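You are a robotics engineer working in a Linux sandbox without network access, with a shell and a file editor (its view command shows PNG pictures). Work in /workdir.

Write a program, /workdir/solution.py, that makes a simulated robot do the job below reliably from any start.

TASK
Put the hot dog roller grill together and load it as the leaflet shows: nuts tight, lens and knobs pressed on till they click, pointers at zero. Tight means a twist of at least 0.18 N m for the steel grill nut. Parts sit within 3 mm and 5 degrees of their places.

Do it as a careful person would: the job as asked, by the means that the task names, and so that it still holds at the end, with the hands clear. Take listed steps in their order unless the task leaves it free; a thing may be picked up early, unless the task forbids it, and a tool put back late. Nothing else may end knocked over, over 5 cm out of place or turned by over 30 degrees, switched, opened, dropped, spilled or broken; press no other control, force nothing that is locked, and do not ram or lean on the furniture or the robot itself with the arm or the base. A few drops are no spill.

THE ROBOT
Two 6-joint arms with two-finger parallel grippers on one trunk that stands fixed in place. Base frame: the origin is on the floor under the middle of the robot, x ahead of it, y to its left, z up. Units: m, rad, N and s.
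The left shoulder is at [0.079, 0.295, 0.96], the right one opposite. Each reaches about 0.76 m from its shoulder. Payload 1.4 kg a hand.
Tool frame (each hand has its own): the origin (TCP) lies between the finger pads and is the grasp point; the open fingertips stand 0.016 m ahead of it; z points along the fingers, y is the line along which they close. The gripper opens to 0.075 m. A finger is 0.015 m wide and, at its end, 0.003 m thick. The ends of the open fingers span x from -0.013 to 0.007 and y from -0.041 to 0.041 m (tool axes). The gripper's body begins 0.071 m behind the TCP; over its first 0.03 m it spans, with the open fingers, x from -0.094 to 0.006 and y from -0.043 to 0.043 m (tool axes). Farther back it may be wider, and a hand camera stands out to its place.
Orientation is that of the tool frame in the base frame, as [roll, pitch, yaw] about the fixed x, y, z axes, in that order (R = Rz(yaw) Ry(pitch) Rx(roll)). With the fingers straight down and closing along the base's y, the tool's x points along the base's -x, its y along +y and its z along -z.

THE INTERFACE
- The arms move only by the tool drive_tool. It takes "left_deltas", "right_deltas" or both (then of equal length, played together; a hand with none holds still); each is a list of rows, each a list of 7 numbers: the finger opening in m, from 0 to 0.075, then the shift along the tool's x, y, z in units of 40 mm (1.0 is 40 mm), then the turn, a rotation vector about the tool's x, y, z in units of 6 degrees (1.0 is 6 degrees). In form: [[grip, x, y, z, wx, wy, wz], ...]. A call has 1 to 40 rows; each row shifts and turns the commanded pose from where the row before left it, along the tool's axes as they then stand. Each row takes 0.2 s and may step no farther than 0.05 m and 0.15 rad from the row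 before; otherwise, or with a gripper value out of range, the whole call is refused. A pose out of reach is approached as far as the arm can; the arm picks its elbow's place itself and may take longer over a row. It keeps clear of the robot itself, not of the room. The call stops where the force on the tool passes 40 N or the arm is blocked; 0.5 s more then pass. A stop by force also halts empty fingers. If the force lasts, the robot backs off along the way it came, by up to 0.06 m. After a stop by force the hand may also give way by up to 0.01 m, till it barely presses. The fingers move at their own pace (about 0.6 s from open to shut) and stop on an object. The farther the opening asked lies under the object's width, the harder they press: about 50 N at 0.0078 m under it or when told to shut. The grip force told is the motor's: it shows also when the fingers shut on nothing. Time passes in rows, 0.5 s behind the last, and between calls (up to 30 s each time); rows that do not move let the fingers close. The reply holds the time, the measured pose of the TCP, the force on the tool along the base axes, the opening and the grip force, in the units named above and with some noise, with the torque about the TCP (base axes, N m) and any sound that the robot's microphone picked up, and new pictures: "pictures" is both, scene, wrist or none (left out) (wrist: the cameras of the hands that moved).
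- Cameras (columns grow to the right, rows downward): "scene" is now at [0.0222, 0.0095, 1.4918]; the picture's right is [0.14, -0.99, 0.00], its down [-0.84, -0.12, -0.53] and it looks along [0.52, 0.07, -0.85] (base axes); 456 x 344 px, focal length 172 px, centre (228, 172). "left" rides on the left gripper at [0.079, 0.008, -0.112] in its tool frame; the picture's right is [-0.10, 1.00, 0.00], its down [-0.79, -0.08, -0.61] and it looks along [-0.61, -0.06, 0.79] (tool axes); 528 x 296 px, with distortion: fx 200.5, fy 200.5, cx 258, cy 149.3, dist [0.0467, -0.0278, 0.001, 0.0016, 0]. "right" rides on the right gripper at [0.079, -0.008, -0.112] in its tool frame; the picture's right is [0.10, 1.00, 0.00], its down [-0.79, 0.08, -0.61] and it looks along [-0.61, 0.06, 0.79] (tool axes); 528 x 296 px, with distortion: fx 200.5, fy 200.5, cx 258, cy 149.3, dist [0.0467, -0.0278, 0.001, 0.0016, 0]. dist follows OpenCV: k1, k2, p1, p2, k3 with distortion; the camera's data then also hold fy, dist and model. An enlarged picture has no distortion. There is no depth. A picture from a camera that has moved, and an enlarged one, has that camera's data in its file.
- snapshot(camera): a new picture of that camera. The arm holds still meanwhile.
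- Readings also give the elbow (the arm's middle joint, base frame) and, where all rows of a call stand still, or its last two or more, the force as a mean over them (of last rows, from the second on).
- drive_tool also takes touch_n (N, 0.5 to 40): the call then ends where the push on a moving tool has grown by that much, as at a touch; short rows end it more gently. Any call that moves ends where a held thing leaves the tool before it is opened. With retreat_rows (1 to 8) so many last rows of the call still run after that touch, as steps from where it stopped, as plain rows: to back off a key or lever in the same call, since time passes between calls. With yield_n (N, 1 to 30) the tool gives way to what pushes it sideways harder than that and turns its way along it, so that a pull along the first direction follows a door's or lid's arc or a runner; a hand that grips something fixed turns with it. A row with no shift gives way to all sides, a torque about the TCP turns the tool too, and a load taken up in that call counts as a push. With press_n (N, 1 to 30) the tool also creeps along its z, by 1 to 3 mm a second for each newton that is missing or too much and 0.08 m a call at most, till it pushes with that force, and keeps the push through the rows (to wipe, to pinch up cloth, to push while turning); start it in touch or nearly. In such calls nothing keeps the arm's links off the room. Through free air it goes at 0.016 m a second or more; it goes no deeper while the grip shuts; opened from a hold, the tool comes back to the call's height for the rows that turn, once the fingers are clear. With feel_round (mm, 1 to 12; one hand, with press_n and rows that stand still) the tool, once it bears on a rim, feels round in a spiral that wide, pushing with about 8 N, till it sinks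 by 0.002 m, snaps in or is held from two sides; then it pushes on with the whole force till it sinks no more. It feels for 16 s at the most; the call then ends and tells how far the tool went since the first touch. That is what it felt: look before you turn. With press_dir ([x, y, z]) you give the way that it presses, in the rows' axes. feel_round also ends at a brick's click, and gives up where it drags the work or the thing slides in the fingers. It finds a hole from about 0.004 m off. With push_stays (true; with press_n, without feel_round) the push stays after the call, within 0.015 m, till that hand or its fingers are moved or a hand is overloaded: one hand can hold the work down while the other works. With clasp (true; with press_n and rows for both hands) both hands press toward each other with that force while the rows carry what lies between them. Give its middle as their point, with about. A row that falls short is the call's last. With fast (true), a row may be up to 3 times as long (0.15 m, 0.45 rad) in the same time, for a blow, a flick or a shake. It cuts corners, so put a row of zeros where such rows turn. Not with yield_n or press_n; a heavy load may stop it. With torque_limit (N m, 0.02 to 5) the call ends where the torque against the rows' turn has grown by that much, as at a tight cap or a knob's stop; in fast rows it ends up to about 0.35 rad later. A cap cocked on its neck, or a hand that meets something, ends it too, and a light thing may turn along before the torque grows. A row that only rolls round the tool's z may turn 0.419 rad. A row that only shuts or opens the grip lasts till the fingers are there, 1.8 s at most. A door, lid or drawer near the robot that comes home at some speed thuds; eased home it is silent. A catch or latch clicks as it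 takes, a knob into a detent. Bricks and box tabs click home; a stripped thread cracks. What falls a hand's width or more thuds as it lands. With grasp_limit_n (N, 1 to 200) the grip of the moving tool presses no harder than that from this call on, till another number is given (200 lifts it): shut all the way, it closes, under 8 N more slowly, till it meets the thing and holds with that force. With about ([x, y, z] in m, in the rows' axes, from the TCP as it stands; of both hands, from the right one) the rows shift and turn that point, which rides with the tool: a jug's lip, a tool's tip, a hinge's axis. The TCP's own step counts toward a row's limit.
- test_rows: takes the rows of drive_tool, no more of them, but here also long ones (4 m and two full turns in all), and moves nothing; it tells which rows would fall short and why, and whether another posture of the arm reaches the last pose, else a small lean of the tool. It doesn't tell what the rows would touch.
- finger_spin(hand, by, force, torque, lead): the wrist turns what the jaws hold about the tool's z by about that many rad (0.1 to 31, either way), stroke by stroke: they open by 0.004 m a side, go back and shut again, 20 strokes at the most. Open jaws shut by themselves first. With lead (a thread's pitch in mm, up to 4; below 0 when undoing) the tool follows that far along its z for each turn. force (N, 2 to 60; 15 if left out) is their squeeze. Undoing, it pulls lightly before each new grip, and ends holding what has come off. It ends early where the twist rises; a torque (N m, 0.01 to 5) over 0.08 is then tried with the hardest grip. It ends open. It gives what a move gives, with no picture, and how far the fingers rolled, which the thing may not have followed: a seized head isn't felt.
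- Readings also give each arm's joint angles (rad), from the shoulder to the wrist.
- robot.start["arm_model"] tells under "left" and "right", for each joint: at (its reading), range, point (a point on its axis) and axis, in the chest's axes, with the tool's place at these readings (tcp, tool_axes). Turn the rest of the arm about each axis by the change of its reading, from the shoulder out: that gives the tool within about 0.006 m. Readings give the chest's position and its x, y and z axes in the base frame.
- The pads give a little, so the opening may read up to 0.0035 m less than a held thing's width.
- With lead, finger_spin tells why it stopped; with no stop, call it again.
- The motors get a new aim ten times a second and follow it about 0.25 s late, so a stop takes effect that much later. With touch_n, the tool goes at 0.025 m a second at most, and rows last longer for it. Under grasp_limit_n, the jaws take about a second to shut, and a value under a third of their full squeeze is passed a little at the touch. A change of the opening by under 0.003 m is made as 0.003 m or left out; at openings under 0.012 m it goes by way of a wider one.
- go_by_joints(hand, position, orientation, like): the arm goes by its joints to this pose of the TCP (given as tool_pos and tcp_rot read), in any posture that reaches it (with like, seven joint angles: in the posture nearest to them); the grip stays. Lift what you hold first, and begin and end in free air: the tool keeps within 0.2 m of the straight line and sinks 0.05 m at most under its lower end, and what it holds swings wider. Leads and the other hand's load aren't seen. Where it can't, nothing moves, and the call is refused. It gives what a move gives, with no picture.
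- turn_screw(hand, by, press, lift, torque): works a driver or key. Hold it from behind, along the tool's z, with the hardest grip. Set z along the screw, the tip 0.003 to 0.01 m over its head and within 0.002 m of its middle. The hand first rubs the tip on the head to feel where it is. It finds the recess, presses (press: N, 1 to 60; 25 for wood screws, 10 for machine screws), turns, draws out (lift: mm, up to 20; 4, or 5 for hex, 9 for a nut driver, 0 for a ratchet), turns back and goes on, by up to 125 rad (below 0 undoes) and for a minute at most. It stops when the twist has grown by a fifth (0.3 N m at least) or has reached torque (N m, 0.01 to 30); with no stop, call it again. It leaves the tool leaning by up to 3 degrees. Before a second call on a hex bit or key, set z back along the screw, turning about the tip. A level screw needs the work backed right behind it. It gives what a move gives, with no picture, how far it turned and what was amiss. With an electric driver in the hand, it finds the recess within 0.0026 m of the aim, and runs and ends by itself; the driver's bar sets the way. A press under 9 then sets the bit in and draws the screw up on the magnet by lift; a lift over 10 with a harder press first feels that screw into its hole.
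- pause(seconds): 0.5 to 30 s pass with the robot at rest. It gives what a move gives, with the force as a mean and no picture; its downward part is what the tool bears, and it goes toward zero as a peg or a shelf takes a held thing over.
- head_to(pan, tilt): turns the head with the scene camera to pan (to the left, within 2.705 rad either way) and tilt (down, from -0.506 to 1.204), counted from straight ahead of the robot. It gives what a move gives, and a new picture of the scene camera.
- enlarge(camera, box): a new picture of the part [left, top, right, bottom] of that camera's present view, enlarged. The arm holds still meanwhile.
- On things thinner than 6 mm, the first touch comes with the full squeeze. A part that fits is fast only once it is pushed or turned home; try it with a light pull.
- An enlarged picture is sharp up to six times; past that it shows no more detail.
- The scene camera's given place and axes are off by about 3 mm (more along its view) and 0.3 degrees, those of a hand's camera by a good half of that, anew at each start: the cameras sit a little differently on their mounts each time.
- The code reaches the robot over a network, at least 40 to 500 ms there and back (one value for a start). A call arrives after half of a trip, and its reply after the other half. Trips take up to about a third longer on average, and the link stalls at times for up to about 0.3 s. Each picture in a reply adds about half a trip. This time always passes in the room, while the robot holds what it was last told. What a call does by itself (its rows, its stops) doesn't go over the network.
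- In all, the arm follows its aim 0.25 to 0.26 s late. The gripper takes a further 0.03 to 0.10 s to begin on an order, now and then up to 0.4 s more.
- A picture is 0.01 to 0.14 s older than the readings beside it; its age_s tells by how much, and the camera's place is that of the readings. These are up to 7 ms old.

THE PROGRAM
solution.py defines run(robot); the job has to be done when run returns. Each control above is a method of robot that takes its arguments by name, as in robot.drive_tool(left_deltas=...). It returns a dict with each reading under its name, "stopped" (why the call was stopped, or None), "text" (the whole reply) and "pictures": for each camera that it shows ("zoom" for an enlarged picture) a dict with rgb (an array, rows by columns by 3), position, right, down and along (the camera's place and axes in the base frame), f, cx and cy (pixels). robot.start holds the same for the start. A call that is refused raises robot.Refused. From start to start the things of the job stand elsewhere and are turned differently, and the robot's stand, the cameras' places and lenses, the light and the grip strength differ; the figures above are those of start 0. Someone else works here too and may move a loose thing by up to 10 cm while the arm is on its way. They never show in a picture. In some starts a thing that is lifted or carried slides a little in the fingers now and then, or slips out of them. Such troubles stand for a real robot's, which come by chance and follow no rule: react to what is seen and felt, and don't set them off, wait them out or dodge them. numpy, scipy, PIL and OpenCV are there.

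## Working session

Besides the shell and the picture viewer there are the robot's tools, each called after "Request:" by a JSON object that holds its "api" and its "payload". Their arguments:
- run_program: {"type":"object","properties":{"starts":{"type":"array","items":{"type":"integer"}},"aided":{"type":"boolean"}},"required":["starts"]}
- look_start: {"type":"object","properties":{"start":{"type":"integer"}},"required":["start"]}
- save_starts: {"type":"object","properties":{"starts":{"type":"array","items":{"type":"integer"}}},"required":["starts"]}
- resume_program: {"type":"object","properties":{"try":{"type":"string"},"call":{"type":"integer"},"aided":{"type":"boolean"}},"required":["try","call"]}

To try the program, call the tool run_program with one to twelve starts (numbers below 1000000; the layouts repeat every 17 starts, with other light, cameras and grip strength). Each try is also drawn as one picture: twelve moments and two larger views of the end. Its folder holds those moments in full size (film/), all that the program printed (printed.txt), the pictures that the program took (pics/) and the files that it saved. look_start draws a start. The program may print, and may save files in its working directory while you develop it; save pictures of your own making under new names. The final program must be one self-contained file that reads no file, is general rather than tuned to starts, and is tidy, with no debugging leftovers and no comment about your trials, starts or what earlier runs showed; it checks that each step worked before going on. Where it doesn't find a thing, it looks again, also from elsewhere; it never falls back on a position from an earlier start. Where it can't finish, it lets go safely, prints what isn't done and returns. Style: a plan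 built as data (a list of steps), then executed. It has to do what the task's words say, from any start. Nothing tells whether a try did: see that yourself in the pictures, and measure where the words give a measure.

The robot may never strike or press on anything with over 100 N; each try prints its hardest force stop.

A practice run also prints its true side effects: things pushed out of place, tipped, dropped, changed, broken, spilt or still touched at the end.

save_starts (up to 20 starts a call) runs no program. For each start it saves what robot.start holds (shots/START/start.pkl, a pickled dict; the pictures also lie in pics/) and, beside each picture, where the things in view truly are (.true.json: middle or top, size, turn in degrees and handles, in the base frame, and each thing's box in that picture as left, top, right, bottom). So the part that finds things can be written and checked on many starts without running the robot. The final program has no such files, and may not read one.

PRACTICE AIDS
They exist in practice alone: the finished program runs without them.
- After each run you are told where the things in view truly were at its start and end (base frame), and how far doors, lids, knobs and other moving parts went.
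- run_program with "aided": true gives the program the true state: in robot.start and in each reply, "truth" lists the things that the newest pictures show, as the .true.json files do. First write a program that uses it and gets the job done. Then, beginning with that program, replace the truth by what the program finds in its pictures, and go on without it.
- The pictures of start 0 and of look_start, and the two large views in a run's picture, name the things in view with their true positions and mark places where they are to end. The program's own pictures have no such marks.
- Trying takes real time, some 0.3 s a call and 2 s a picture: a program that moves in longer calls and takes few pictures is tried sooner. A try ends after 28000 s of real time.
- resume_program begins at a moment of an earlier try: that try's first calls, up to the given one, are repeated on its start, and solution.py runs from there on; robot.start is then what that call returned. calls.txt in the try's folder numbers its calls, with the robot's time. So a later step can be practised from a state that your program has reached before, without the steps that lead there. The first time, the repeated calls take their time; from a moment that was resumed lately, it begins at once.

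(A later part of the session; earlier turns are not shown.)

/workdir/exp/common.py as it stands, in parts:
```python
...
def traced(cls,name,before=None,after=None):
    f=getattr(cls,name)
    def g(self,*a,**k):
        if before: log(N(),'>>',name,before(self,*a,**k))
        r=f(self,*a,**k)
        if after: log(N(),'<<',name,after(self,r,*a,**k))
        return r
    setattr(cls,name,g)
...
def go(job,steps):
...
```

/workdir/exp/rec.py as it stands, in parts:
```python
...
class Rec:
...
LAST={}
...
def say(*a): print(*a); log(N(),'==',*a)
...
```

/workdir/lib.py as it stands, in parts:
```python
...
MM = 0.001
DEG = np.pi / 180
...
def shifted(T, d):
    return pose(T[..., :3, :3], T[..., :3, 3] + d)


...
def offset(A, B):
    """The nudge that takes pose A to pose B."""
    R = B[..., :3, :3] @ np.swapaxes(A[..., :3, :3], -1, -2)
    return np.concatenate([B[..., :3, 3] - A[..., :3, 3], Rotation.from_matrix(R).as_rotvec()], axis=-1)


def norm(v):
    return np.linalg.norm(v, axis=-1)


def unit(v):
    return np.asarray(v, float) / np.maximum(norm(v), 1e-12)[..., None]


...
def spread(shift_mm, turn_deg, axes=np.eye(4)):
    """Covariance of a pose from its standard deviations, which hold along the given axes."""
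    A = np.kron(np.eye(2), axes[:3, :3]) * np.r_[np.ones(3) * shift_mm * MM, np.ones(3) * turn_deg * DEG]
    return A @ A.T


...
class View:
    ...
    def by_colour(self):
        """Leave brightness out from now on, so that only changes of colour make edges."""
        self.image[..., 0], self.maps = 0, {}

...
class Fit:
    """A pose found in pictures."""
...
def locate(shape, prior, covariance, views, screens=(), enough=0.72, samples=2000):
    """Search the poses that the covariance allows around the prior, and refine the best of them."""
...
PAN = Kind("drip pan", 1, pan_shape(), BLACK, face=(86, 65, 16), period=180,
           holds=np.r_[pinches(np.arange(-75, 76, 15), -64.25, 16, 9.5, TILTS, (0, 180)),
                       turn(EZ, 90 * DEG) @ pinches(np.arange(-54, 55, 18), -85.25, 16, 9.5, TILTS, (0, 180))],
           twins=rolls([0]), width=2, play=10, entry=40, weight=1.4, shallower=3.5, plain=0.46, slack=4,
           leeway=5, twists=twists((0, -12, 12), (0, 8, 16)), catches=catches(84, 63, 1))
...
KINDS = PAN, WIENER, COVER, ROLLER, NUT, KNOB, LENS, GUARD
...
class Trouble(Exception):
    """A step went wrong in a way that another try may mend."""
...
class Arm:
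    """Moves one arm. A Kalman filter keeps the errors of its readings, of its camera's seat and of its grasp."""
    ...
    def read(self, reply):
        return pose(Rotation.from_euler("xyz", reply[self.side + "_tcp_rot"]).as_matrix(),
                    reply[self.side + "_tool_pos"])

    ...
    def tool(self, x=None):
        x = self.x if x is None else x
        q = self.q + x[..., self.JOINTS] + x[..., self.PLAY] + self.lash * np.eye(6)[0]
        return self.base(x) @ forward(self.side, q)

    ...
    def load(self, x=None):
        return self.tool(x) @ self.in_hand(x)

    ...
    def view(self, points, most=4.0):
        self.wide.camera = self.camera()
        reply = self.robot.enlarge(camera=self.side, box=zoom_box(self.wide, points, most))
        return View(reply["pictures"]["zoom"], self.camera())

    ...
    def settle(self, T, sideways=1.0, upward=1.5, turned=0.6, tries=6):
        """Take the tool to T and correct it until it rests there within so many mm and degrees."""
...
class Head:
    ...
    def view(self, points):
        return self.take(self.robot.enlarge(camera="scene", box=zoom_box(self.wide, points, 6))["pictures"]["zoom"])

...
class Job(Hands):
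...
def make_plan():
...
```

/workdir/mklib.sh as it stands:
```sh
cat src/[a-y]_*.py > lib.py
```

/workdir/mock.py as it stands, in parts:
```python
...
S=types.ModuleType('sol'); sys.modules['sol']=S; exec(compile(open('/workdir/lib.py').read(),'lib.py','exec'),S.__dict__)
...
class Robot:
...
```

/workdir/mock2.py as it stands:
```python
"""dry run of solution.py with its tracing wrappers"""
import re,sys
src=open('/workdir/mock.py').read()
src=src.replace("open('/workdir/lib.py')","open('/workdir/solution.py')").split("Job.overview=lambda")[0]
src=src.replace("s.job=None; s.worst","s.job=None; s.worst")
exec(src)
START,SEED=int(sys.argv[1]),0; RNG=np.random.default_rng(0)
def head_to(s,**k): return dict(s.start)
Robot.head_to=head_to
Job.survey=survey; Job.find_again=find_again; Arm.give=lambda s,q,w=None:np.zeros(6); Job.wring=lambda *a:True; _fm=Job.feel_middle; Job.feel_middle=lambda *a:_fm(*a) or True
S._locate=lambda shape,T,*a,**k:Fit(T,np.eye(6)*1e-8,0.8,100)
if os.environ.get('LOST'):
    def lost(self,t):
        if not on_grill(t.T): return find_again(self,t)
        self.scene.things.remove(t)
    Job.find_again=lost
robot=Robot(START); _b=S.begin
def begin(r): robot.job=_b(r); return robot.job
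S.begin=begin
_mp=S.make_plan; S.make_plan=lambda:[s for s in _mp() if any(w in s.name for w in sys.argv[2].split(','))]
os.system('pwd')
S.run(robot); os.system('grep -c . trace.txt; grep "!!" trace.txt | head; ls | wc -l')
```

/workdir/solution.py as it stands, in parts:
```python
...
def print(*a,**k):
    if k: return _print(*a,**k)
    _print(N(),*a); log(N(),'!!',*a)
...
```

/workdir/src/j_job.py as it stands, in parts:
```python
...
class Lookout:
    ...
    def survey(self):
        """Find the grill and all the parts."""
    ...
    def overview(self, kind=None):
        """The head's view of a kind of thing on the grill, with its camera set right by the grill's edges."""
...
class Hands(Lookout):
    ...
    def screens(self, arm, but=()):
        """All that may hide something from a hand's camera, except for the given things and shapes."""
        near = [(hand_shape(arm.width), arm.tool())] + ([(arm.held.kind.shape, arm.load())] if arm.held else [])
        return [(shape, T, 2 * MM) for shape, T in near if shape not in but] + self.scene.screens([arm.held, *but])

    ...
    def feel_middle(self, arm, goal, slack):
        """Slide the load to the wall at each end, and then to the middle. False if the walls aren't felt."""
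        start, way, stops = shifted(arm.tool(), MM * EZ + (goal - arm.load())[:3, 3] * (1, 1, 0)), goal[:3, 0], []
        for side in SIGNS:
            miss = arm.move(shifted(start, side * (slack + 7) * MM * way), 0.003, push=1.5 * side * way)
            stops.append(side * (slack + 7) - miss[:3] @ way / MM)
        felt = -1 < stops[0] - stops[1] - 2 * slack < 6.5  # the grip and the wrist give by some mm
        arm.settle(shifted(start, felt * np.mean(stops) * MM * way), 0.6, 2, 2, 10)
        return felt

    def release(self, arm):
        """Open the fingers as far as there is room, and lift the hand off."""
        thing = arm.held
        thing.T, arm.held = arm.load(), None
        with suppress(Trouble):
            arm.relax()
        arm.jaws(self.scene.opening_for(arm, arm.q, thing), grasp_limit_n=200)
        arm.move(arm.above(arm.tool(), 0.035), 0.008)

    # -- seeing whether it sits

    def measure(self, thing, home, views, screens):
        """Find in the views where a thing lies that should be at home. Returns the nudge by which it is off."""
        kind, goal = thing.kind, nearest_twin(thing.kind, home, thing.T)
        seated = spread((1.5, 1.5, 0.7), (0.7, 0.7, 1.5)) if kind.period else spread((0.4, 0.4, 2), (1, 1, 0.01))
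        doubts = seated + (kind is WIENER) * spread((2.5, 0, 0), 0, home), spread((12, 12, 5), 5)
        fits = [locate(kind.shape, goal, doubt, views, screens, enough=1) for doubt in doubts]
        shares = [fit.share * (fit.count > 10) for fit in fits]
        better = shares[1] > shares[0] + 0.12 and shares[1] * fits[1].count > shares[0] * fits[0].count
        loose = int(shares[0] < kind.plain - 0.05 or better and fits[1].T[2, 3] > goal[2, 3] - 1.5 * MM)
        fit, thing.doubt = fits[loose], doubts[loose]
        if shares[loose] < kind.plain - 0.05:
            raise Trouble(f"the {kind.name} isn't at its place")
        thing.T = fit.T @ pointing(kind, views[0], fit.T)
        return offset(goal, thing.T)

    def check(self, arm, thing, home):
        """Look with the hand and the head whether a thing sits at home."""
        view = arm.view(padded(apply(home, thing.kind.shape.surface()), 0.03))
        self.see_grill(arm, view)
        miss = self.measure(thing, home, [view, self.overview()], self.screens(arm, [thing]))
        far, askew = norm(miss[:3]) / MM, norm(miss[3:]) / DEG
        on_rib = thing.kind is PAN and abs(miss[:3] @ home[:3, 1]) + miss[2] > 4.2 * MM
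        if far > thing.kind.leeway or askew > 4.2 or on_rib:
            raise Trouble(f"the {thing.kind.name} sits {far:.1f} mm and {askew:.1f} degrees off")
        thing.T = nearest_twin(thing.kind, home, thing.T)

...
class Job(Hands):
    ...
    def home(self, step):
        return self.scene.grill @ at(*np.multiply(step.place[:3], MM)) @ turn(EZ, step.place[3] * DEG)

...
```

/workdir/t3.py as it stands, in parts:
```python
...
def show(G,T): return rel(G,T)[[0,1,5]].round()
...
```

```bash
cd /workdir; cp -r src src_ctx17; python3 - <<'EOF'
import sys; sys.path.insert(0,'/tmp'); from ed import sub
sub('j_job.py','''        arm.settle(shifted(start, felt * np.mean(stops) * MM * way), 0.6, 2, 2, 10)
        return felt
''','''        arm.settle(shifted(start, felt * np.mean(stops) * MM * way), 0.6, 2, 2, 10)
        for _ in range(3 * felt):
            off = self.off_middle(arm, goal, self.overview())
            if abs(off) < MM:
                break
            arm.settle(shifted(start, ((arm.tool() - start)[:3, 3] @ way - off) * way), 0.6, 2, 2, 6)
        return felt

    def off_middle(self, arm, home, view):
        """How far along its bed the pan lies from home, as the red deck at its ends shows in the head's view."""
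        view.by_colour()
        fit = locate(PAN.shape, home, self.SEATED, [view], self.screens(arm, [PAN.shape]), enough=1)
        return offset(home, fit.T)[:3] @ home[:3, 0]
''')
sub('j_job.py','''        seated = spread((1.5, 1.5, 0.7), (0.7, 0.7, 1.5)) if kind.period else''','''        seated = self.SEATED if kind.period else''')
sub('j_job.py','''        miss = self.measure(thing, home, [view, self.overview()], self.screens(arm, [thing]))
        far, askew = norm(miss[:3]) / MM, norm(miss[3:]) / DEG
        on_rib = thing.kind is PAN and abs(miss[:3] @ home[:3, 1]) + miss[2] > 4.2 * MM
        if far > thing.kind.leeway or askew > 4.2 or on_rib:
            raise Trouble(f"the {thing.kind.name} sits {far:.1f} mm and {askew:.1f} degrees off")
''','''        overview = self.overview()
        miss = self.measure(thing, home, [view, overview], self.screens(arm, [thing]))
        far, askew = norm(miss[:3]) / MM, norm(miss[3:]) / DEG
        on_rib = thing.kind is PAN and abs(miss[:3] @ home[:3, 1]) + miss[2] > 4.2 * MM
        if far > thing.kind.leeway or askew > 4.2 or on_rib:
            raise Trouble(f"the {thing.kind.name} sits {far:.1f} mm and {askew:.1f} degrees off")
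        if thing.kind is PAN and abs(self.off_middle(arm, home, overview)) > 2.5 * MM:
            raise Trouble("the drip pan isn't in the middle of its bed")
''')
EOF
grep -n "SEEKING" -B3 -A3 src/j_job.py | head -20; grep -n "def bulk" -A6 src/j_job.py; grep -n "def solids" -A8 src/i_scene.py; cat exp/common.py | cut -c1-220
```

```text
113-    """Takes things up and puts them down, guided by the hands' cameras."""
114-
115-    # Where to aim at each try to seat a part: mm along and across the camera's view.
116:    SEEKING = (0, 0), (0, 0), (1.2, 0), (-1.2, 0), (0, 1.2), (0, -1.2), (2.4, 0), (-2.4, 0)
117-
118-    def __init__(self, robot):
119-        super().__init__(robot)
--
411-        ahead = unit((goal @ inv(arm.in_hand()))[:3, 0] * (1, 1, 0))
412-
413-        def over(height):
414:            aside = np.dot(self.SEEKING[thing.blocks % len(self.SEEKING)], [ahead, np.cross(EZ, ahead)])
415-            aside -= (kind is WIENER) * (aside @ goal[:3, 0]) * goal[:3, 0]
416-            return shifted(goal, (aside + height * EZ) * MM) @ inv(arm.in_hand())
417-
18:    def bulk(self):
19-        """The parts of the robot, as screens for the head's views."""
20-        return [(shape, np.eye(4), 0.008) for shape in (CHEST, *[arm.shape() for arm in self.arms])]
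21-
22-    def head_screens(self):
23-        placed = [(thing.kind.shape, thing.T) for thing in self.scene.things if thing.placed]
24-        return [(shape, T, 0.002) for shape, T in self.scene.solids()[:2] + placed] + self.bulk()
51:    def solids(self, but=()):
52-        things = [(thing.kind.shape, thing.T) for thing in self.things if thing not in but]
53-        return [(GRILL, self.grill), *self.fixtures, *things]
54-
55-    def screens(self, but=(), margin=0.5 * MM):
56-        """All that stands on the table and may hide something, except for the given things and shapes."""
57-        return [(shape, T, margin) for shape, T in self.solids(but) if shape not in but]
58-
59-    @contextmanager
def which(robot):
    import glob
    for f in glob.glob('/workdir/shots/*/start.pkl'):
        s=pickle.load(open(f,'rb'))
        if norm(np.subtract(s['left_tool_pos'],robot.start['left_tool_pos']))+norm(s['pictures']['scene']['position']-np.array(robot.start['pictures']['scene']['position']))<0.0015: return int(f.split('/')[-2])
def snap(job,arm,name,pts):
    v=arm.view(pts); cv2.imwrite(f'z_{LOG[0].n:04d}_{name}.jpg',v.rgb[:,:,::-1]); return v
def hsnap(job,name,pts):
    v=job.head.view(pts); cv2.imwrite(f'z_{LOG[0].n:04d}_{name}.jpg',v.rgb[:,:,::-1]); return v
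def traced(cls,name,before=None,after=None):
    f=getattr(cls,name)
    def g(self,*a,**k):
        if before: log(N(),'>>',name,before(self,*a,**k))
        r=f(self,*a,**k)
        if after: log(N(),'<<',name,after(self,r,*a,**k))
        return r
    setattr(cls,name,g)
def tilt(T): return np.arccos(-T[2,2])/DEG
traced(Job,'pick',lambda j,g,*a:f'{g.thing.kind.name} {g.arm.side} cost {g.cost:.1f} hold {F(g.hold[:3,3]*1e3,0)} tilt {tilt(g.hold):.0f} lean {lean(g.tool):.0f} '+show(j,g.thing.T))
traced(Job,'pull',lambda j,p:f'{p.thing.kind.name} {p.arm.side} cost {p.cost:.1f} tilt {tilt(p.start):.0f} push {p.push} '+show(j,p.thing.T)+' way '+F(p.way*1e3,0)+' to '+show(j,p.end),lambda j,r,p:show(j,p.thing.T))
traced(Job,'relay',lambda j,r:f'{r.first.thing.kind.name} {r.first.arm.side}->{r.second.arm.side if r.second else None} cost {r.cost:.1f} tip {np.arccos(r.first.thing.T[2,2])/DEG:.0f} -> {np.arccos((r.tool@inv(r.first.ho
traced(Job,'find_again',lambda j,t:f'{t.kind.name} '+show(j,t.T))
traced(Job,'lower',None,lambda j,r,arm,*a:f'{r} '+show(j,arm.load()))
traced(Job,"recover",lambda j,keep:keep.name if keep else None)
_measure=Job.measure
def measure(self,thing,home,views,sc):
    try: return _measure(self,thing,home,views,sc)
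    finally:
        fit=LAST['fit']; prior,cov=LAST['prior'],LAST['cov']
        if views[-1] is not None:
            for i,v in enumerate(views): overlay(v,thing.kind.shape,fit.T,sc,f'{LOG[0].n:04d}_check{i} {fit.share:.2f}')
            log(N(),'<< check',thing.kind.name,f'share {fit.share:.2f} n {fit.count} off',F(offset(prior,fit.T)*U),'sd',F(np.sqrt(np.diag(fit.covariance))*U,2),show(self,fit.T))
            for v in views: v.maps={}
            pickle.dump((thing.kind.name,prior,cov,[({k:x for k,x in v.__dict__.items() if k not in('image','screens')},[(sh.__dict__,T,m) for sh,T,m in v.screens]) for v in views],self.scene.grill,[(t.kind.name,t.T) for
Job.measure=measure
traced(Job,'centre',lambda j,s,t:t.kind.name)
traced(Job,'look_down',lambda j,t,h:t.kind.name)
traced(Job,'take_hold',lambda j,g:f'{g.thing.kind.name} {g.arm.side}')
_over=Job.overview
def overview(self,*a):
    try: return _over(self,*a)
    finally: fit=LAST['fit']; log(N(),'OVER',f'share {fit.share:.2f} n {fit.count} off',F(offset(LAST['prior'],fit.T)*U))
Job.overview=overview
_follow=Arm.follow
def follow(self,o,poses,*a,**k):
    r=_follow(self,o,poses,*a,**k); log(N(),'  fo',self.side[0],len(poses),'miss',F(r*U),'F',F(self.force),'M',F(self.moment,2),f'w {self.width*1e3:.1f} f {self.squeeze:.0f} t {LOG[0].t:.0f}'); return r
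Arm.follow=follow
_tw=Arm.twist_about
def tw(self,p): r=_tw(self,p); log(N(),f'  twist {r:.2f} yaw {heading(self.tool())/DEG:.1f}'); return r
Arm.twist_about=tw
traced(Job,'lay_aside',lambda j,*a,**k:'')
traced(Job,'wring',lambda j,*a:'',lambda j,r,*a:r)
traced(Job,'press',lambda j,*a:'')
traced(Job,'sight',None,lambda j,r,k,*a:f'{k.name} '+(show(j,r.T) if r else 'none'))
_print=print
def print(*a,**k):
    if k: return _print(*a,**k)
    _print(N(),*a); log(N(),'!!',*a)
def go(job,steps):
    fails=0
    try:
        for step in steps:
            checkpoint(job,step.name.replace(' ','_')); log(N(),'== STEP',step.name,f't {LOG[0].t:.0f} cpu {time.process_time():.0f}')
            try: job.carry_out(step)
            except Trouble as e:
                print('GAVE UP',step.name,e); fails+=1
                if fails>1 or any(a.held for a in job.arms): break
                for t in job.scene.things:
                    if t.astray: t.astray,t.placed=False,True
    finally:
        job.withdraw(); checkpoint(job,'end'); hsnap(job,'end',padded(H(job,0,0,60)[:3,3],0.16)); print(f'END t {LOG[0].t:.0f} cpu {time.process_time():.0f}')
_pointing=pointing
def pointing(kind,view,T):
    r=_pointing(kind,view,T)
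    if kind is KNOB:
        log(N(),f'  pointing {heading(r)/DEG:.1f}')
        c=view.project(apply(T,(0,0,.022))); s=norm(view.project(apply(T,(0.016,0,.022)))-c)+norm(view.project(apply(T,(0,0.016,.022)))-c)
        im=view.rgb[:,:,::-1].copy()
        for u,v in view.project(apply(T@r,[(x,0,.022) for x in (0,.013,.015)])): cv2.circle(im,(int(round(u)),int(round(v))),1,(0,255,0),-1)
        im=im[max(int(c[1]-s),0):max(int(c[1]+s),1),max(int(c[0]-s),0):max(int(c[0]+s),1)]
        if im.size: cv2.imwrite(f'p_{LOG[0].n:04d}.jpg',im)
    return r
_realign=Arm.realign
def realign(self):
    a=offset(self.reading,self.aim)*U; was=self.adrift; t=LOG[0].t; _realign(self); log(N(),' REALIGN',self.side[0],was,self.adrift,F(a),'->',F(offset(self.reading,self.aim)*U),f'{LOG[0].t-t:.1f}s')
Arm.realign=realign
_rest=Arm.come_to_rest
def rest(self):
    n,b=LOG[0].n,self.reading; _rest(self)
    if LOG[0].n>n: log(N(),'  rest',self.side[0],LOG[0].n-n,f'q3 {self.q[2]/DEG:.0f} moved',F((offset(b,self.reading)*U)[:3]))
Arm.come_to_rest=rest

traced(Job,'feel_middle',lambda j,*a:'',lambda j,r,arm,*a:f'{r} '+show(j,arm.load()))
traced(Job,'inspect',lambda j,t:f'{t.kind.name} '+F(t.T[:3,3]*1e3,0),lambda j,r,t:f'{t in j.scene.things} tip {np.arccos(t.T[2,2])/DEG:.0f} '+F(t.T[:3,3]*1e3,0))
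_find_lie=find_lie
def find_lie(kind,spot,views,screens):
    f=_find_lie(kind,spot,views,screens); log(N(),f'  lie share {f.share:.2f} n {f.count} tip {np.arccos(f.T[2,2])/DEG:.0f}')
    for i,v in enumerate(views): overlay(v,kind.shape,f.T,screens,f'{LOG[0].n:04d}_lie{i} {f.share:.2f}')
    return f
```

```bash
cd /workdir; python3 - <<'EOF'
import sys; sys.path.insert(0,'/tmp'); from ed import sub
sub('j_job.py','''(2.4, 0), (-2.4, 0)
''','''(2.4, 0), (-2.4, 0)
    SEATED = spread((1.5, 1.5, 0.7), (0.7, 0.7, 1.5))  # how far off a part may lie in its seat
''')
EOF
cat > exp/e14.py <<'EOF'


traced(Job,'off_middle',None,lambda j,r,arm,*a:f'{r*1e3:.2f} share {LAST["fit"].share:.2f} n {LAST["fit"].count} '+(show(j,arm.load()) if arm.held else 'released'))
def run(robot):
    robot=Rec(robot); job=begin(robot); job.survey(); sc=job.scene
    say([sum(t.kind is k for t in sc.things) for k in KINDS]); go(job,make_plan()[:1])
EOF
sh mk.sh e14; timeout 300 python3 mock2.py 0 "drip" 2>&1 | tail -8
```

```text
/tmp/mock25534
82
#2 !! [1, 4, 2, 5, 2, 2, 1, 1]
#66 !! END t 97 cpu 12
25
#2 [1, 4, 2, 5, 2, 2, 1, 1]
#66 END t 97 cpu 12
```

Request:
{"api": "run_program", "payload": {"starts": [94,98,88,104], "aided": true}}

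```text
start 94: the program ran to its end; ended at 204 s after 113 calls; force stops 0; side effects: none; picture: runs/039_start94/film.png
truly, at the start (base frame, m): roller grill middle [0.57, 0.015, 0.795], turned -90.0 degrees; black drip pan middle [0.688, -0.305, 0.748], turned 115.0 degrees; grill roller middle [0.461, 0.446, 0.76], turned 5.0 degrees; grill roller middle [0.465, 0.396, 0.76], turned 5.0 degrees; grill roller middle [0.469, 0.346, 0.76], turned 5.0 degrees; grill roller middle [0.473, 0.296, 0.76], turned 5.0 degrees; grill roller middle [0.478, 0.245, 0.76], turned 5.0 degrees; axle cover middle [0.627, 0.304, 0.746], turned -8.0 degrees; axle cover middle [0.731, 0.368, 0.746], turned -157.0 degrees; splash guard middle [0.456, -0.412, 0.782], turned 5.0 degrees; smoked wiener middle [0.462, -0.178, 0.756], turned 1.0 degrees; smoked wiener middle [0.463, -0.228, 0.756], turned 1.0 degrees; smoked wiener middle [0.464, -0.281, 0.756], turned 1.0 degrees; smoked wiener middle [0.465, -0.328, 0.756], turned 1.0 degrees; steel grill nut middle [0.37, 0.183, 0.749], turned 134.0 degrees; grill knob middle [0.392, 0.096, 0.751], turned -63.0 degrees
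truly, at the end (base frame, m): roller grill middle [0.57, 0.015, 0.795], turned -90.0 degrees; black drip pan middle [0.596, 0.014, 0.793], turned -90.0 degrees; grill roller middle [0.461, 0.446, 0.76], turned 5.0 degrees; grill roller middle [0.465, 0.396, 0.76], turned 5.0 degrees; grill roller middle [0.469, 0.346, 0.76], turned 5.0 degrees; grill roller middle [0.473, 0.296, 0.76], turned 5.0 degrees; grill roller middle [0.478, 0.245, 0.76], turned 5.0 degrees; axle cover middle [0.627, 0.304, 0.746], turned -8.0 degrees; axle cover middle [0.731, 0.368, 0.746], turned -157.0 degrees; splash guard middle [0.456, -0.412, 0.782], turned 5.0 degrees; smoked wiener middle [0.462, -0.178, 0.756], turned 1.0 degrees; smoked wiener middle [0.463, -0.228, 0.756], turned 1.0 degrees; smoked wiener middle [0.464, -0.281, 0.756], turned 1.0 degrees; smoked wiener middle [0.465, -0.328, 0.756], turned 1.0 degrees; steel grill nut middle [0.37, 0.183, 0.749], turned 134.0 degrees; grill knob middle [0.392, 0.096, 0.751], turned -63.0 degrees
#15 [1, 4, 2, 5, 2, 2, 1, 1]
#113 END t 204 cpu 53

start 98: the program ran to its end; ended at 302 s after 178 calls; force stops 0; side effects: none; picture: runs/039_start98/film.png
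truly, at the start (base frame, m): roller grill middle [0.562, 0.017, 0.795], turned -90.0 degrees; black drip pan middle [0.746, -0.313, 0.748], turned -32.0 degrees; grill roller middle [0.463, 0.388, 0.76], turned -1.0 degrees; grill roller middle [0.462, 0.338, 0.76], turned -1.0 degrees; grill roller middle [0.461, 0.288, 0.76], turned -1.0 degrees; grill roller middle [0.461, 0.238, 0.76], turned -1.0 degrees; grill roller middle [0.46, 0.186, 0.76], turned -1.0 degrees; axle cover middle [0.757, 0.389, 0.746], turned 5.0 degrees; axle cover middle [0.616, 0.275, 0.746], turned -6.0 degrees; splash guard middle [0.449, -0.403, 0.782], turned -2.0 degrees; smoked wiener middle [0.467, -0.172, 0.756], turned 0.0 degrees; smoked wiener middle [0.467, -0.222, 0.756], turned 0.0 degrees; smoked wiener middle [0.468, -0.275, 0.756], turned 0.0 degrees; smoked wiener middle [0.468, -0.322, 0.756], turned 0.0 degrees; steel grill nut middle [0.403, 0.126, 0.749], turned 2.0 degrees; grill knob middle [0.413, 0.018, 0.751], turned -39.0 degrees
truly, at the end (base frame, m): roller grill middle [0.562, 0.017, 0.795], turned -90.0 degrees; black drip pan middle [0.588, 0.016, 0.793], turned 90.0 degrees; grill roller middle [0.463, 0.388, 0.76], turned -1.0 degrees; grill roller middle [0.462, 0.338, 0.76], turned -1.0 degrees; grill roller middle [0.461, 0.288, 0.76], turned -1.0 degrees; grill roller middle [0.461, 0.238, 0.76], turned -1.0 degrees; grill roller middle [0.46, 0.186, 0.76], turned -1.0 degrees; axle cover middle [0.757, 0.389, 0.746], turned 5.0 degrees; axle cover middle [0.616, 0.275, 0.746], turned -6.0 degrees; splash guard middle [0.449, -0.403, 0.782], turned -2.0 degrees; smoked wiener middle [0.467, -0.172, 0.756], turned 0.0 degrees; smoked wiener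 middle [0.467, -0.222, 0.756], turned 0.0 degrees; smoked wiener middle [0.467, -0.275, 0.756], turned 0.0 degrees; smoked wiener middle [0.463, -0.322, 0.756], turned 0.0 degrees; steel grill nut middle [0.403, 0.126, 0.749], turned 2.0 degrees; grill knob middle [0.413, 0.018, 0.751], turned -39.0 degrees
#15 [1, 4, 2, 5, 2, 2, 1, 1]
#62 drip pan: stopped in row 9 (right hand): the held thing left the tool; the commanded pose is now the measured one
#178 END t 302 cpu 55

start 88: the program ran to its end; ended at 187 s after 103 calls; force stops 0; side effects: none; picture: runs/039_start88/film.png
truly, at the start (base frame, m): roller grill middle [0.569, -0.035, 0.795], turned -90.0 degrees; black drip pan middle [0.753, -0.339, 0.748], turned 167.0 degrees; grill roller middle [0.474, 0.353, 0.76], turned -2.0 degrees; grill roller middle [0.472, 0.303, 0.76], turned -2.0 degrees; grill roller middle [0.47, 0.253, 0.76], turned -2.0 degrees; grill roller middle [0.469, 0.203, 0.76], turned -2.0 degrees; grill roller middle [0.467, 0.152, 0.76], turned -2.0 degrees; axle cover middle [0.649, 0.364, 0.746], turned 173.0 degrees; axle cover middle [0.773, 0.347, 0.746], turned 77.0 degrees; splash guard middle [0.482, -0.463, 0.782], turned 1.0 degrees; smoked wiener middle [0.475, -0.217, 0.756], turned 2.0 degrees; smoked wiener middle [0.476, -0.267, 0.756], turned 2.0 degrees; smoked wiener middle [0.478, -0.32, 0.756], turned 2.0 degrees; smoked wiener middle [0.48, -0.367, 0.756], turned 2.0 degrees; steel grill nut middle [0.4, 0.088, 0.749], turned -24.0 degrees; grill knob middle [0.43, 0.03, 0.751], turned -86.0 degrees
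truly, at the end (base frame, m): roller grill middle [0.569, -0.035, 0.795], turned -90.0 degrees; black drip pan middle [0.598, -0.035, 0.793], turned -90.0 degrees; grill roller middle [0.474, 0.353, 0.76], turned -2.0 degrees; grill roller middle [0.472, 0.303, 0.76], turned -2.0 degrees; grill roller middle [0.47, 0.253, 0.76], turned -2.0 degrees; grill roller middle [0.469, 0.203, 0.76], turned -2.0 degrees; grill roller middle [0.467, 0.152, 0.76], turned -2.0 degrees; axle cover middle [0.649, 0.364, 0.746], turned 173.0 degrees; axle cover middle [0.773, 0.347, 0.746], turned 77.0 degrees; splash guard middle [0.482, -0.463, 0.782], turned 1.0 degrees; smoked wiener middle [0.475, -0.217, 0.756], turned 2.0 degrees; smoked wiener middle [0.476, -0.267, 0.756], turned 2.0 degrees; smoked wiener middle [0.478, -0.32, 0.756], turned 2.0 degrees; smoked wiener middle [0.48, -0.367, 0.756], turned 2.0 degrees; steel grill nut middle [0.4, 0.088, 0.749], turned -24.0 degrees; grill knob middle [0.43, 0.03, 0.751], turned -86.0 degrees
#15 [1, 4, 2, 5, 2, 2, 1, 1]
#103 END t 186 cpu 54

start 104: the program ran to its end; ended at 233 s after 109 calls; force stops 0; side effects: none; picture: runs/039_start104/film.png
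truly, at the start (base frame, m): roller grill middle [0.463, 0.343, 0.795], turned -45.0 degrees; black drip pan middle [0.789, 0.213, 0.748], turned 81.0 degrees; grill roller middle [0.139, 0.581, 0.76], turned 45.0 degrees; grill roller middle [0.21, 0.511, 0.76], turned 45.0 degrees; grill roller middle [0.246, 0.476, 0.76], turned 45.0 degrees; grill roller middle [0.282, 0.44, 0.76], turned 45.0 degrees; axle cover middle [0.354, 0.762, 0.746], turned 179.0 degrees; axle cover middle [0.43, 0.644, 0.746], turned 125.0 degrees; splash guard middle [0.671, -0.024, 0.782], turned 42.0 degrees; smoked wiener middle [0.513, 0.123, 0.756], turned 43.0 degrees; smoked wiener middle [0.547, 0.086, 0.756], turned 43.0 degrees; smoked wiener middle [0.583, 0.047, 0.756], turned 43.0 degrees; smoked wiener middle [0.615, 0.012, 0.756], turned 43.0 degrees; steel grill nut middle [0.258, 0.313, 0.749], turned 66.0 degrees; grill knob middle [0.287, 0.26, 0.751], turned 93.0 degrees; steel grill nut middle [0.391, 0.143, 0.749], turned -49.0 degrees
truly, at the end (base frame, m): roller grill middle [0.463, 0.343, 0.795], turned -45.0 degrees; black drip pan middle [0.482, 0.362, 0.793], turned -46.0 degrees; grill roller middle [0.175, 0.546, 0.76], turned 45.0 degrees; grill roller middle [0.21, 0.511, 0.76], turned 45.0 degrees; grill roller middle [0.246, 0.476, 0.76], turned 45.0 degrees; grill roller middle [0.282, 0.44, 0.76], turned 45.0 degrees; axle cover middle [0.354, 0.762, 0.746], turned 179.0 degrees; axle cover middle [0.43, 0.644, 0.746], turned 125.0 degrees; splash guard middle [0.671, -0.024, 0.782], turned 42.0 degrees; smoked wiener middle [0.513, 0.123, 0.756], turned 43.0 degrees; smoked wiener middle [0.547, 0.086, 0.756], turned 43.0 degrees; smoked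 wiener middle [0.583, 0.047, 0.756], turned 43.0 degrees; smoked wiener middle [0.615, 0.012, 0.756], turned 43.0 degrees; steel grill nut middle [0.258, 0.313, 0.749], turned 66.0 degrees; grill knob middle [0.287, 0.26, 0.751], turned 93.0 degrees; steel grill nut middle [0.391, 0.143, 0.749], turned -49.0 degrees
#16 [1, 4, 2, 5, 2, 2, 1, 1]
#109 END t 233 cpu 82
```

```bash
cd /workdir; for s in 94 98 88 104; do echo == $s; grep "off_middle\|feel_middle\|check drip\|!!" runs/039_start$s/trace.txt | cut -c1-200; done; sed -n 40,75p runs/039_start98/trace.txt | cut -c1-200
```

```text
== 94
#15 !! [1, 4, 2, 5, 2, 2, 1, 1]
#97 >> feel_middle 
#104 << off_middle -0.53 share 0.51 n 58 [26.9 1.7 44.9] yaw -89.9
#104 << feel_middle True [26.9 1.7 44.9] yaw -89.9
#109 << check drip pan share 0.91 n 160 off [-1.4 -0.6 -1.1 -0.2 -0.1 -0.3] sd [0.14 0.18 0.15 0.12 0.13 0.14] [25.1 -0.6 43.9] yaw -90.3
#109 << off_middle -0.42 share 0.55 n 60 released
#113 !! END t 204 cpu 53
== 98
#15 !! [1, 4, 2, 5, 2, 2, 1, 1]
#62 !! drip pan: stopped in row 9 (right hand): the held thing left the tool; the commanded pose is now the measured one
#156 >> feel_middle 
#168 << off_middle 0.04 share 0.56 n 53 [26.5 1.4 45.5] yaw -90.2
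#168 << feel_middle True [26.5 1.4 45.5] yaw -90.2
#174 << check drip pan share 0.93 n 164 off [-1.9 -0.6 -1.9 -0.1 0.0 0.1] sd [0.11 0.18 0.14 0.12 0.13 0.12] [24.6 -0.6 43.1] yaw -89.9
#174 << off_middle -0.67 share 0.51 n 63 released
#178 !! END t 302 cpu 55
== 88
#15 !! [1, 4, 2, 5, 2, 2, 1, 1]
#85 >> feel_middle 
#94 << off_middle -0.31 share 0.27 n 69 [27.1 0.8 47.6] yaw -90.2
#94 << feel_middle True [27.1 0.8 47.6] yaw -90.2
#99 << check drip pan share 0.79 n 152 off [-0.4 -0.7 0.1 -1.0 -0.8 -1.0] sd [0.18 0.25 0.19 0.15 0.14 0.16] [26.1 -0.7 45.1] yaw -91.0
#99 << off_middle -0.01 share 0.59 n 110 released
#103 !! END t 186 cpu 54
== 104
#16 !! [1, 4, 2, 5, 2, 2, 1, 1]
#96 >> feel_middle 
#101 << off_middle -0.05 share 0.44 n 152 [26.1 -0.1 44.1] yaw 89.9
#101 << feel_middle True [26.1 -0.1 44.1] yaw 89.9
#106 << check drip pan share 0.81 n 224 off [-2.2 1.8 -0.6 1.0 -0.6 -0.4] sd [0.12 0.12 0.15 0.18 0.14 0.12] [26.2 2.9 44.4] yaw 89.6
#106 << off_middle 0.09 share 0.46 n 156 released
#109 !! END t 233 cpu 82
#45 >> pick drip pan right cost 6.9 hold [37 -64 23] tilt 45 lean 0 [156.4 -361.3 0.0] yaw -14.8
#45 >> take_hold drip pan right
#47   rest r 1 q3 42 moved [0.1 0.2 0.1]
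#47  swing r q [5 71 42 27 104 17] miss [-0.2 2.6 -3.4 -0.1 0.1 -0.2] t 106
#48 SEE r pan ok share 0.87 n 174 off [-1.2 -0.3 0.9 0.2 -0.3 -0.1] sd [0.25 0.21 0.17 0.16 0.07 0.15] tool [-0.3 0.2 -0.9 -0.1 0.1 0.0] 0.1s
#50   rest r 1 q3 45 moved [-0.1 0.0 0.1]
#50   mv r way [-2 4 -27] miss [-1.7 2.6 -4.7 -0.0 0.4 -0.2] lead [0 0 0] F [0.8 0.2 0.8] M [-0.02 0.03 0.02] w 22.1
#52   rest r 1 q3 45 moved [0.1 -0.1 0.5]
#52   mv r way [-2 3 -25] miss [0.0 -1.9 -0.8 -0.2 -0.1 -0.1] lead [-1 2 -3] F [0.4 -0.5 -0.1] M [0.03 0.00 0.01] w 22.1
#54   rest r 1 q3 45 moved [-0.3 0.0 -0.6]
#54   mv r way [0 -2 -1] miss [-0.5 -1.6 -0.6 -0.2 0.2 -0.0] lead [-1 0 -4] F [0.7 0.8 -0.1] M [0.02 0.02 0.00] w 22.1
#56   rest r 1 q3 45 moved [-0.2 0.2 -0.3]
#56   mv r way [-0 -2 -1] miss [0.0 -0.4 -0.0 0.1 0.1 0.2] lead [-1 -1 -4] F [0.0 -0.3 -0.4] M [-0.03 -0.02 0.01] w 22.1
#58   rest r 1 q3 45 moved [-0.1 0.0 0.0]
#58  jaws r 0.0 -> 2.1 f 59 moved [0.0 -0.5 0.0 -0.0 0.0 -0.1] F [-0.2 1.0 0.8]
#60   rest r 1 q3 45 moved [0.0 0.0 0.0]
#60   mv r way [0 0 35] miss [2.7 0.0 6.5 0.0 -0.7 -0.1] lead [0 0 0] F [0.0 1.2 -2.3] M [0.11 0.02 -0.03] w 2.1
#61 SEE r pan ok share 0.73 n 283 off [1.0 -0.6 -0.7 0.5 -0.4 0.7] sd [0.22 0.32 0.12 0.09 0.07 0.24] tool [0.0 -0.0 -0.0 -0.0 0.0 0.0] 0.5s
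#62 STOPPED stopped in row 9 (right hand): the held thing left the tool; the commanded pose is now the measured one
#62 !! drip pan: stopped in row 9 (right hand): the held thing left the tool; the commanded pose is now the measured one
#62 >> recover drip pan
#65  REALIGN r True False [-0.4 1.1 1.0 0.5 0.0 0.2] -> [-0.2 0.7 0.9 0.5 -0.1 0.1] 1.1s
#65  swing r q [-57 -17 115 80 90 0] miss [-0.2 0.7 0.9 0.5 -0.1 0.1] t 135
#66 OVER share 0.78 n 1020 off [0.0 -0.0 0.0 -0.0 -0.0 -0.0]
#66 >> find_again drip pan [62.6 -351.0 166.2] yaw 169.7
#67 << sight drip pan [81.1 -300.1 0.0] yaw 170.9
#67 >> pick drip pan right cost 5.3 hold [21 -64 23] tilt 40 lean 0 [81.1 -300.1 0.0] yaw 170.9
#67 >> take_hold drip pan right
#68  swing r q [10 56 67 22 102 18] miss [2.0 0.4 0.5 -0.4 -0.5 -0.2] t 144
#69 SEE r pan ok share 0.66 n 156 off [1.1 -1.0 1.8 -0.3 0.7 -0.6] sd [0.39 0.16 0.25 0.24 0.09 0.14] tool [0.1 0.3 -1.4 0.2 -0.1 -0.0] 0.4s
#70   mv r way [4 1 -23] miss [0.9 1.5 -0.3 -0.1 -0.1 -0.2] lead [0 0 0] F [-2.7 -0.5 0.2] M [0.00 0.04 0.02] w 22.0
#71   mv r way [1 1 -20] miss [-2.1 0.6 -4.3 -0.2 0.3 -0.2] lead [1 1 -0] F [-0.7 0.3 -0.5] M [-0.05 -0.01 0.01] w 22.0
#72   mv r way [-2 1 -4] miss [-0.7 0.1 -0.6 0.1 0.2 0.1] lead [-1 1 -3] F [-0.4 -0.1 0.5] M [0.01 0.00 0.01] w 22.0
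#73  jaws r 0.0 -> 2.1 f 59 moved [0.0 -0.0 -0.8 -0.1 0.2 0.0] F [0.8 -0.4 0.5]
#74   mv r way [0 0 35] miss [1.7 0.4 8.1 0.1 -0.9 0.4] lead [0 0 0] F [-0.5 -0.4 -1.9] M [0.15 0.01 -0.04] w 2.1
#75 SEE r pan ok share 0.77 n 290 off [-0.2 -0.0 0.3 -0.3 -0.3 -0.6] sd [0.16 0.18 0.13 0.11 0.07 0.15] tool [-0.0 -0.0 0.0 -0.0 -0.0 -0.0] 0.5s
```

```bash
cd /workdir; sh mklib.sh; cp lib.py solution.py; python3 -m pyflakes solution.py 2>&1 | head; awk 'length>120' solution.py | wc -l; grep -n "open(\|pickle\|imwrite\|truth\|/workdir" solution.py; sed -n 1,32p solution.py; grep -n "def begin" -A12 exp/rec.py | cut -c1-200; grep -n "class Rec" -A22 exp/rec.py | cut -c1-200; cat mock2.py | cut -c1-200 | tail -30
```

```text
python3.13: No module named pyflakes
0
"""Assemble the hot dog roller grill and load it.

The head camera finds the grill and its parts by fitting edge models to enlarged pictures. The hand
cameras correct the arms' own readings against the same models, and guide each grasp and each fit.
The job is the list of steps that make_plan returns; run works through it.
"""
import itertools
from contextlib import contextmanager, suppress
from dataclasses import dataclass, field, replace

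import cv2
import numpy as np
from scipy.spatial import ConvexHull
from scipy.spatial.transform import Rotation

MM = 0.001
DEG = np.pi / 180
EX, EY, EZ = np.eye(3)
SIGNS = (1, -1)
SIDEWAYS = np.array([1, 1, 0, 0, 0, 0])  # the level shifts of a nudge


# ---------------------------------------------------------------- poses (4 x 4 matrices, or stacks of them)

def skew(v):
    return np.array([[0, -v[2], v[1]], [v[2], 0, -v[0]], [-v[1], v[0], 0]], float)


def pose(R=np.eye(3), p=(0, 0, 0)):
    R, p = np.asarray(R, float), np.asarray(p, float)
    T = np.zeros(np.broadcast_shapes(R.shape[:-2], p.shape[:-1]) + (4, 4))
    T[..., :3, :3], T[..., :3, 3], T[..., 3, 3] = R, p, 1
74:def begin(robot):
75-    pickle.dump(robot.start,open('first.pkl','wb')); return Job(robot)
8:class Rec:
9-    def __init__(s,robot):
10-        s.r=robot; s.start=robot.start; s.Refused=robot.Refused; s.f=open('log.pkl','wb'); s.n=0; s.dump('start',{},robot.start); s.t=0; s.job=None; s.base=0; LOG.append(s)
11-    def dump(s,name,k,r):
12-        d={a:b for a,b in r.items() if a!='pictures'}
13-        d['pictures']={c:{a:b for a,b in p.items() if a!='rgb'} for c,p in r.get('pictures',{}).items()}
14-        pickle.dump((s.n,name,k,d),s.f); s.f.flush()
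15-    def __getattr__(s,name):
16-        if name.startswith('__'): raise AttributeError(name)
17-        def call(**k):
18-            r=getattr(s.r,name)(**k); s.n+=1; s.dump(name,k,r); s.t=r.get('t',s.t)
19-            if r.get('stopped'): log(f'#{s.n} STOPPED',r['stopped'])
20-            if r.get('heard'): log(f'#{s.n} HEARD',r['heard'])
21-            return r
22-        return call
23-def N(): return f'#{LOG[0].n}'
24-def overlay(view,shape,T,screens,name):
25-    im=cv2.resize(view.rgb[:,:,::-1],None,fx=1.5,fy=1.5,interpolation=cv2.INTER_CUBIC)
26-    P=view.visible(shape,T,screens,5)[0]
27-    for u,v in (view.project(apply(T,P))+0.5)*1.5-0.5: cv2.circle(im,(int(round(u*4)),int(round(v*4))),3,(0,255,0),-1,cv2.LINE_AA,2)
28-    cv2.putText(im,name,(3,14),0,.5,(255,255,0),1); cv2.imwrite(f'o_{name.split()[0]}.jpg',im,[cv2.IMWRITE_JPEG_QUALITY,88])
29-def shape_name(shape): return 'grill' if shape is GRILL else next((k.name.split()[-1] for k in KINDS if k.shape is shape),'fingers')
30-_locate=locate
"""dry run of solution.py with its tracing wrappers"""
import re,sys
src=open('/workdir/mock.py').read()
src=src.replace("open('/workdir/lib.py')","open('/workdir/solution.py')").split("Job.overview=lambda")[0]
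src=src.replace("s.job=None; s.worst","s.job=None; s.worst")
exec(src)
START,SEED=int(sys.argv[1]),0; RNG=np.random.default_rng(0)
def head_to(s,**k): return dict(s.start)
Robot.head_to=head_to
Job.survey=survey; Job.find_again=find_again; Arm.give=lambda s,q,w=None:np.zeros(6); Job.wring=lambda *a:True; _fm=Job.feel_middle; Job.feel_middle=lambda *a:_fm(*a) or True
S._locate=lambda shape,T,*a,**k:Fit(T,np.eye(6)*1e-8,0.8,100)
if os.environ.get('LOST'):
    def lost(self,t):
        if not on_grill(t.T): return find_again(self,t)
        self.scene.things.remove(t)
    Job.find_again=lost
robot=Robot(START); _b=S.begin
def begin(r): robot.job=_b(r); return robot.job
S.begin=begin
_mp=S.make_plan; S.make_plan=lambda:[s for s in _mp() if any(w in s.name for w in sys.argv[2].split(','))]
os.system('pwd')
S.run(robot); os.system('grep -c . trace.txt; grep "!!" trace.txt | head; ls | wc -l')
```

```bash
cd /workdir; cat > mock3.py <<'EOF'
"""dry run of the tidy solution.py, with a forced pan correction"""
import re,sys
src=open('/workdir/mock.py').read()
src=src.replace("open('/workdir/lib.py')","open('/workdir/solution.py')").split("Job.overview=lambda")[0]
exec(src)
START,SEED=int(sys.argv[1]),0; RNG=np.random.default_rng(0)
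def head_to(s,**k): return dict(s.start)
Robot.head_to=head_to
Job.survey=survey; Job.find_again=find_again; Arm.give=lambda s,q,w=None:np.zeros(6); Job.wring=lambda *a:True
S.locate=lambda shape,T,*a,**k:Fit(T,np.eye(6)*1e-8,0.8,100)
robot=Robot(START); _i=Job.__init__
def init(s,r): _i(s,r); robot.job=s
Job.__init__=init
_move=Arm.move
def move(s,T,*a,**k):
    m=_move(s,T,*a,**k)
    if 'push' in k and abs(k['push'][2])<1e-6 and norm(k['push'])>1: m=m.copy(); m[:3]=unit(k['push'])*.006
    return m
Arm.move=move
_o=Job.off_middle
def om(s,arm,home,v):
    _o(s,arm,home,v); r=(arm.load()-home)[:3,3]@home[:3,0]+.002 if arm.held else 0; print('off',round(r*1e3,2)); return r
Job.off_middle=om
_mp=S.make_plan; S.make_plan=lambda:[s for s in _mp() if any(w in s.name for w in sys.argv[2].split(','))]
S.run(robot)
EOF
timeout 400 python3 mock3.py 0 "roller 1,left nut,lens,left knob,wiener 1,drip" 2>&1 | tail -12; cmp lib.py solution.py && echo same
```

```text
off 2.0
off -0.0
off 0.0
The grill is put together and loaded.
same
```

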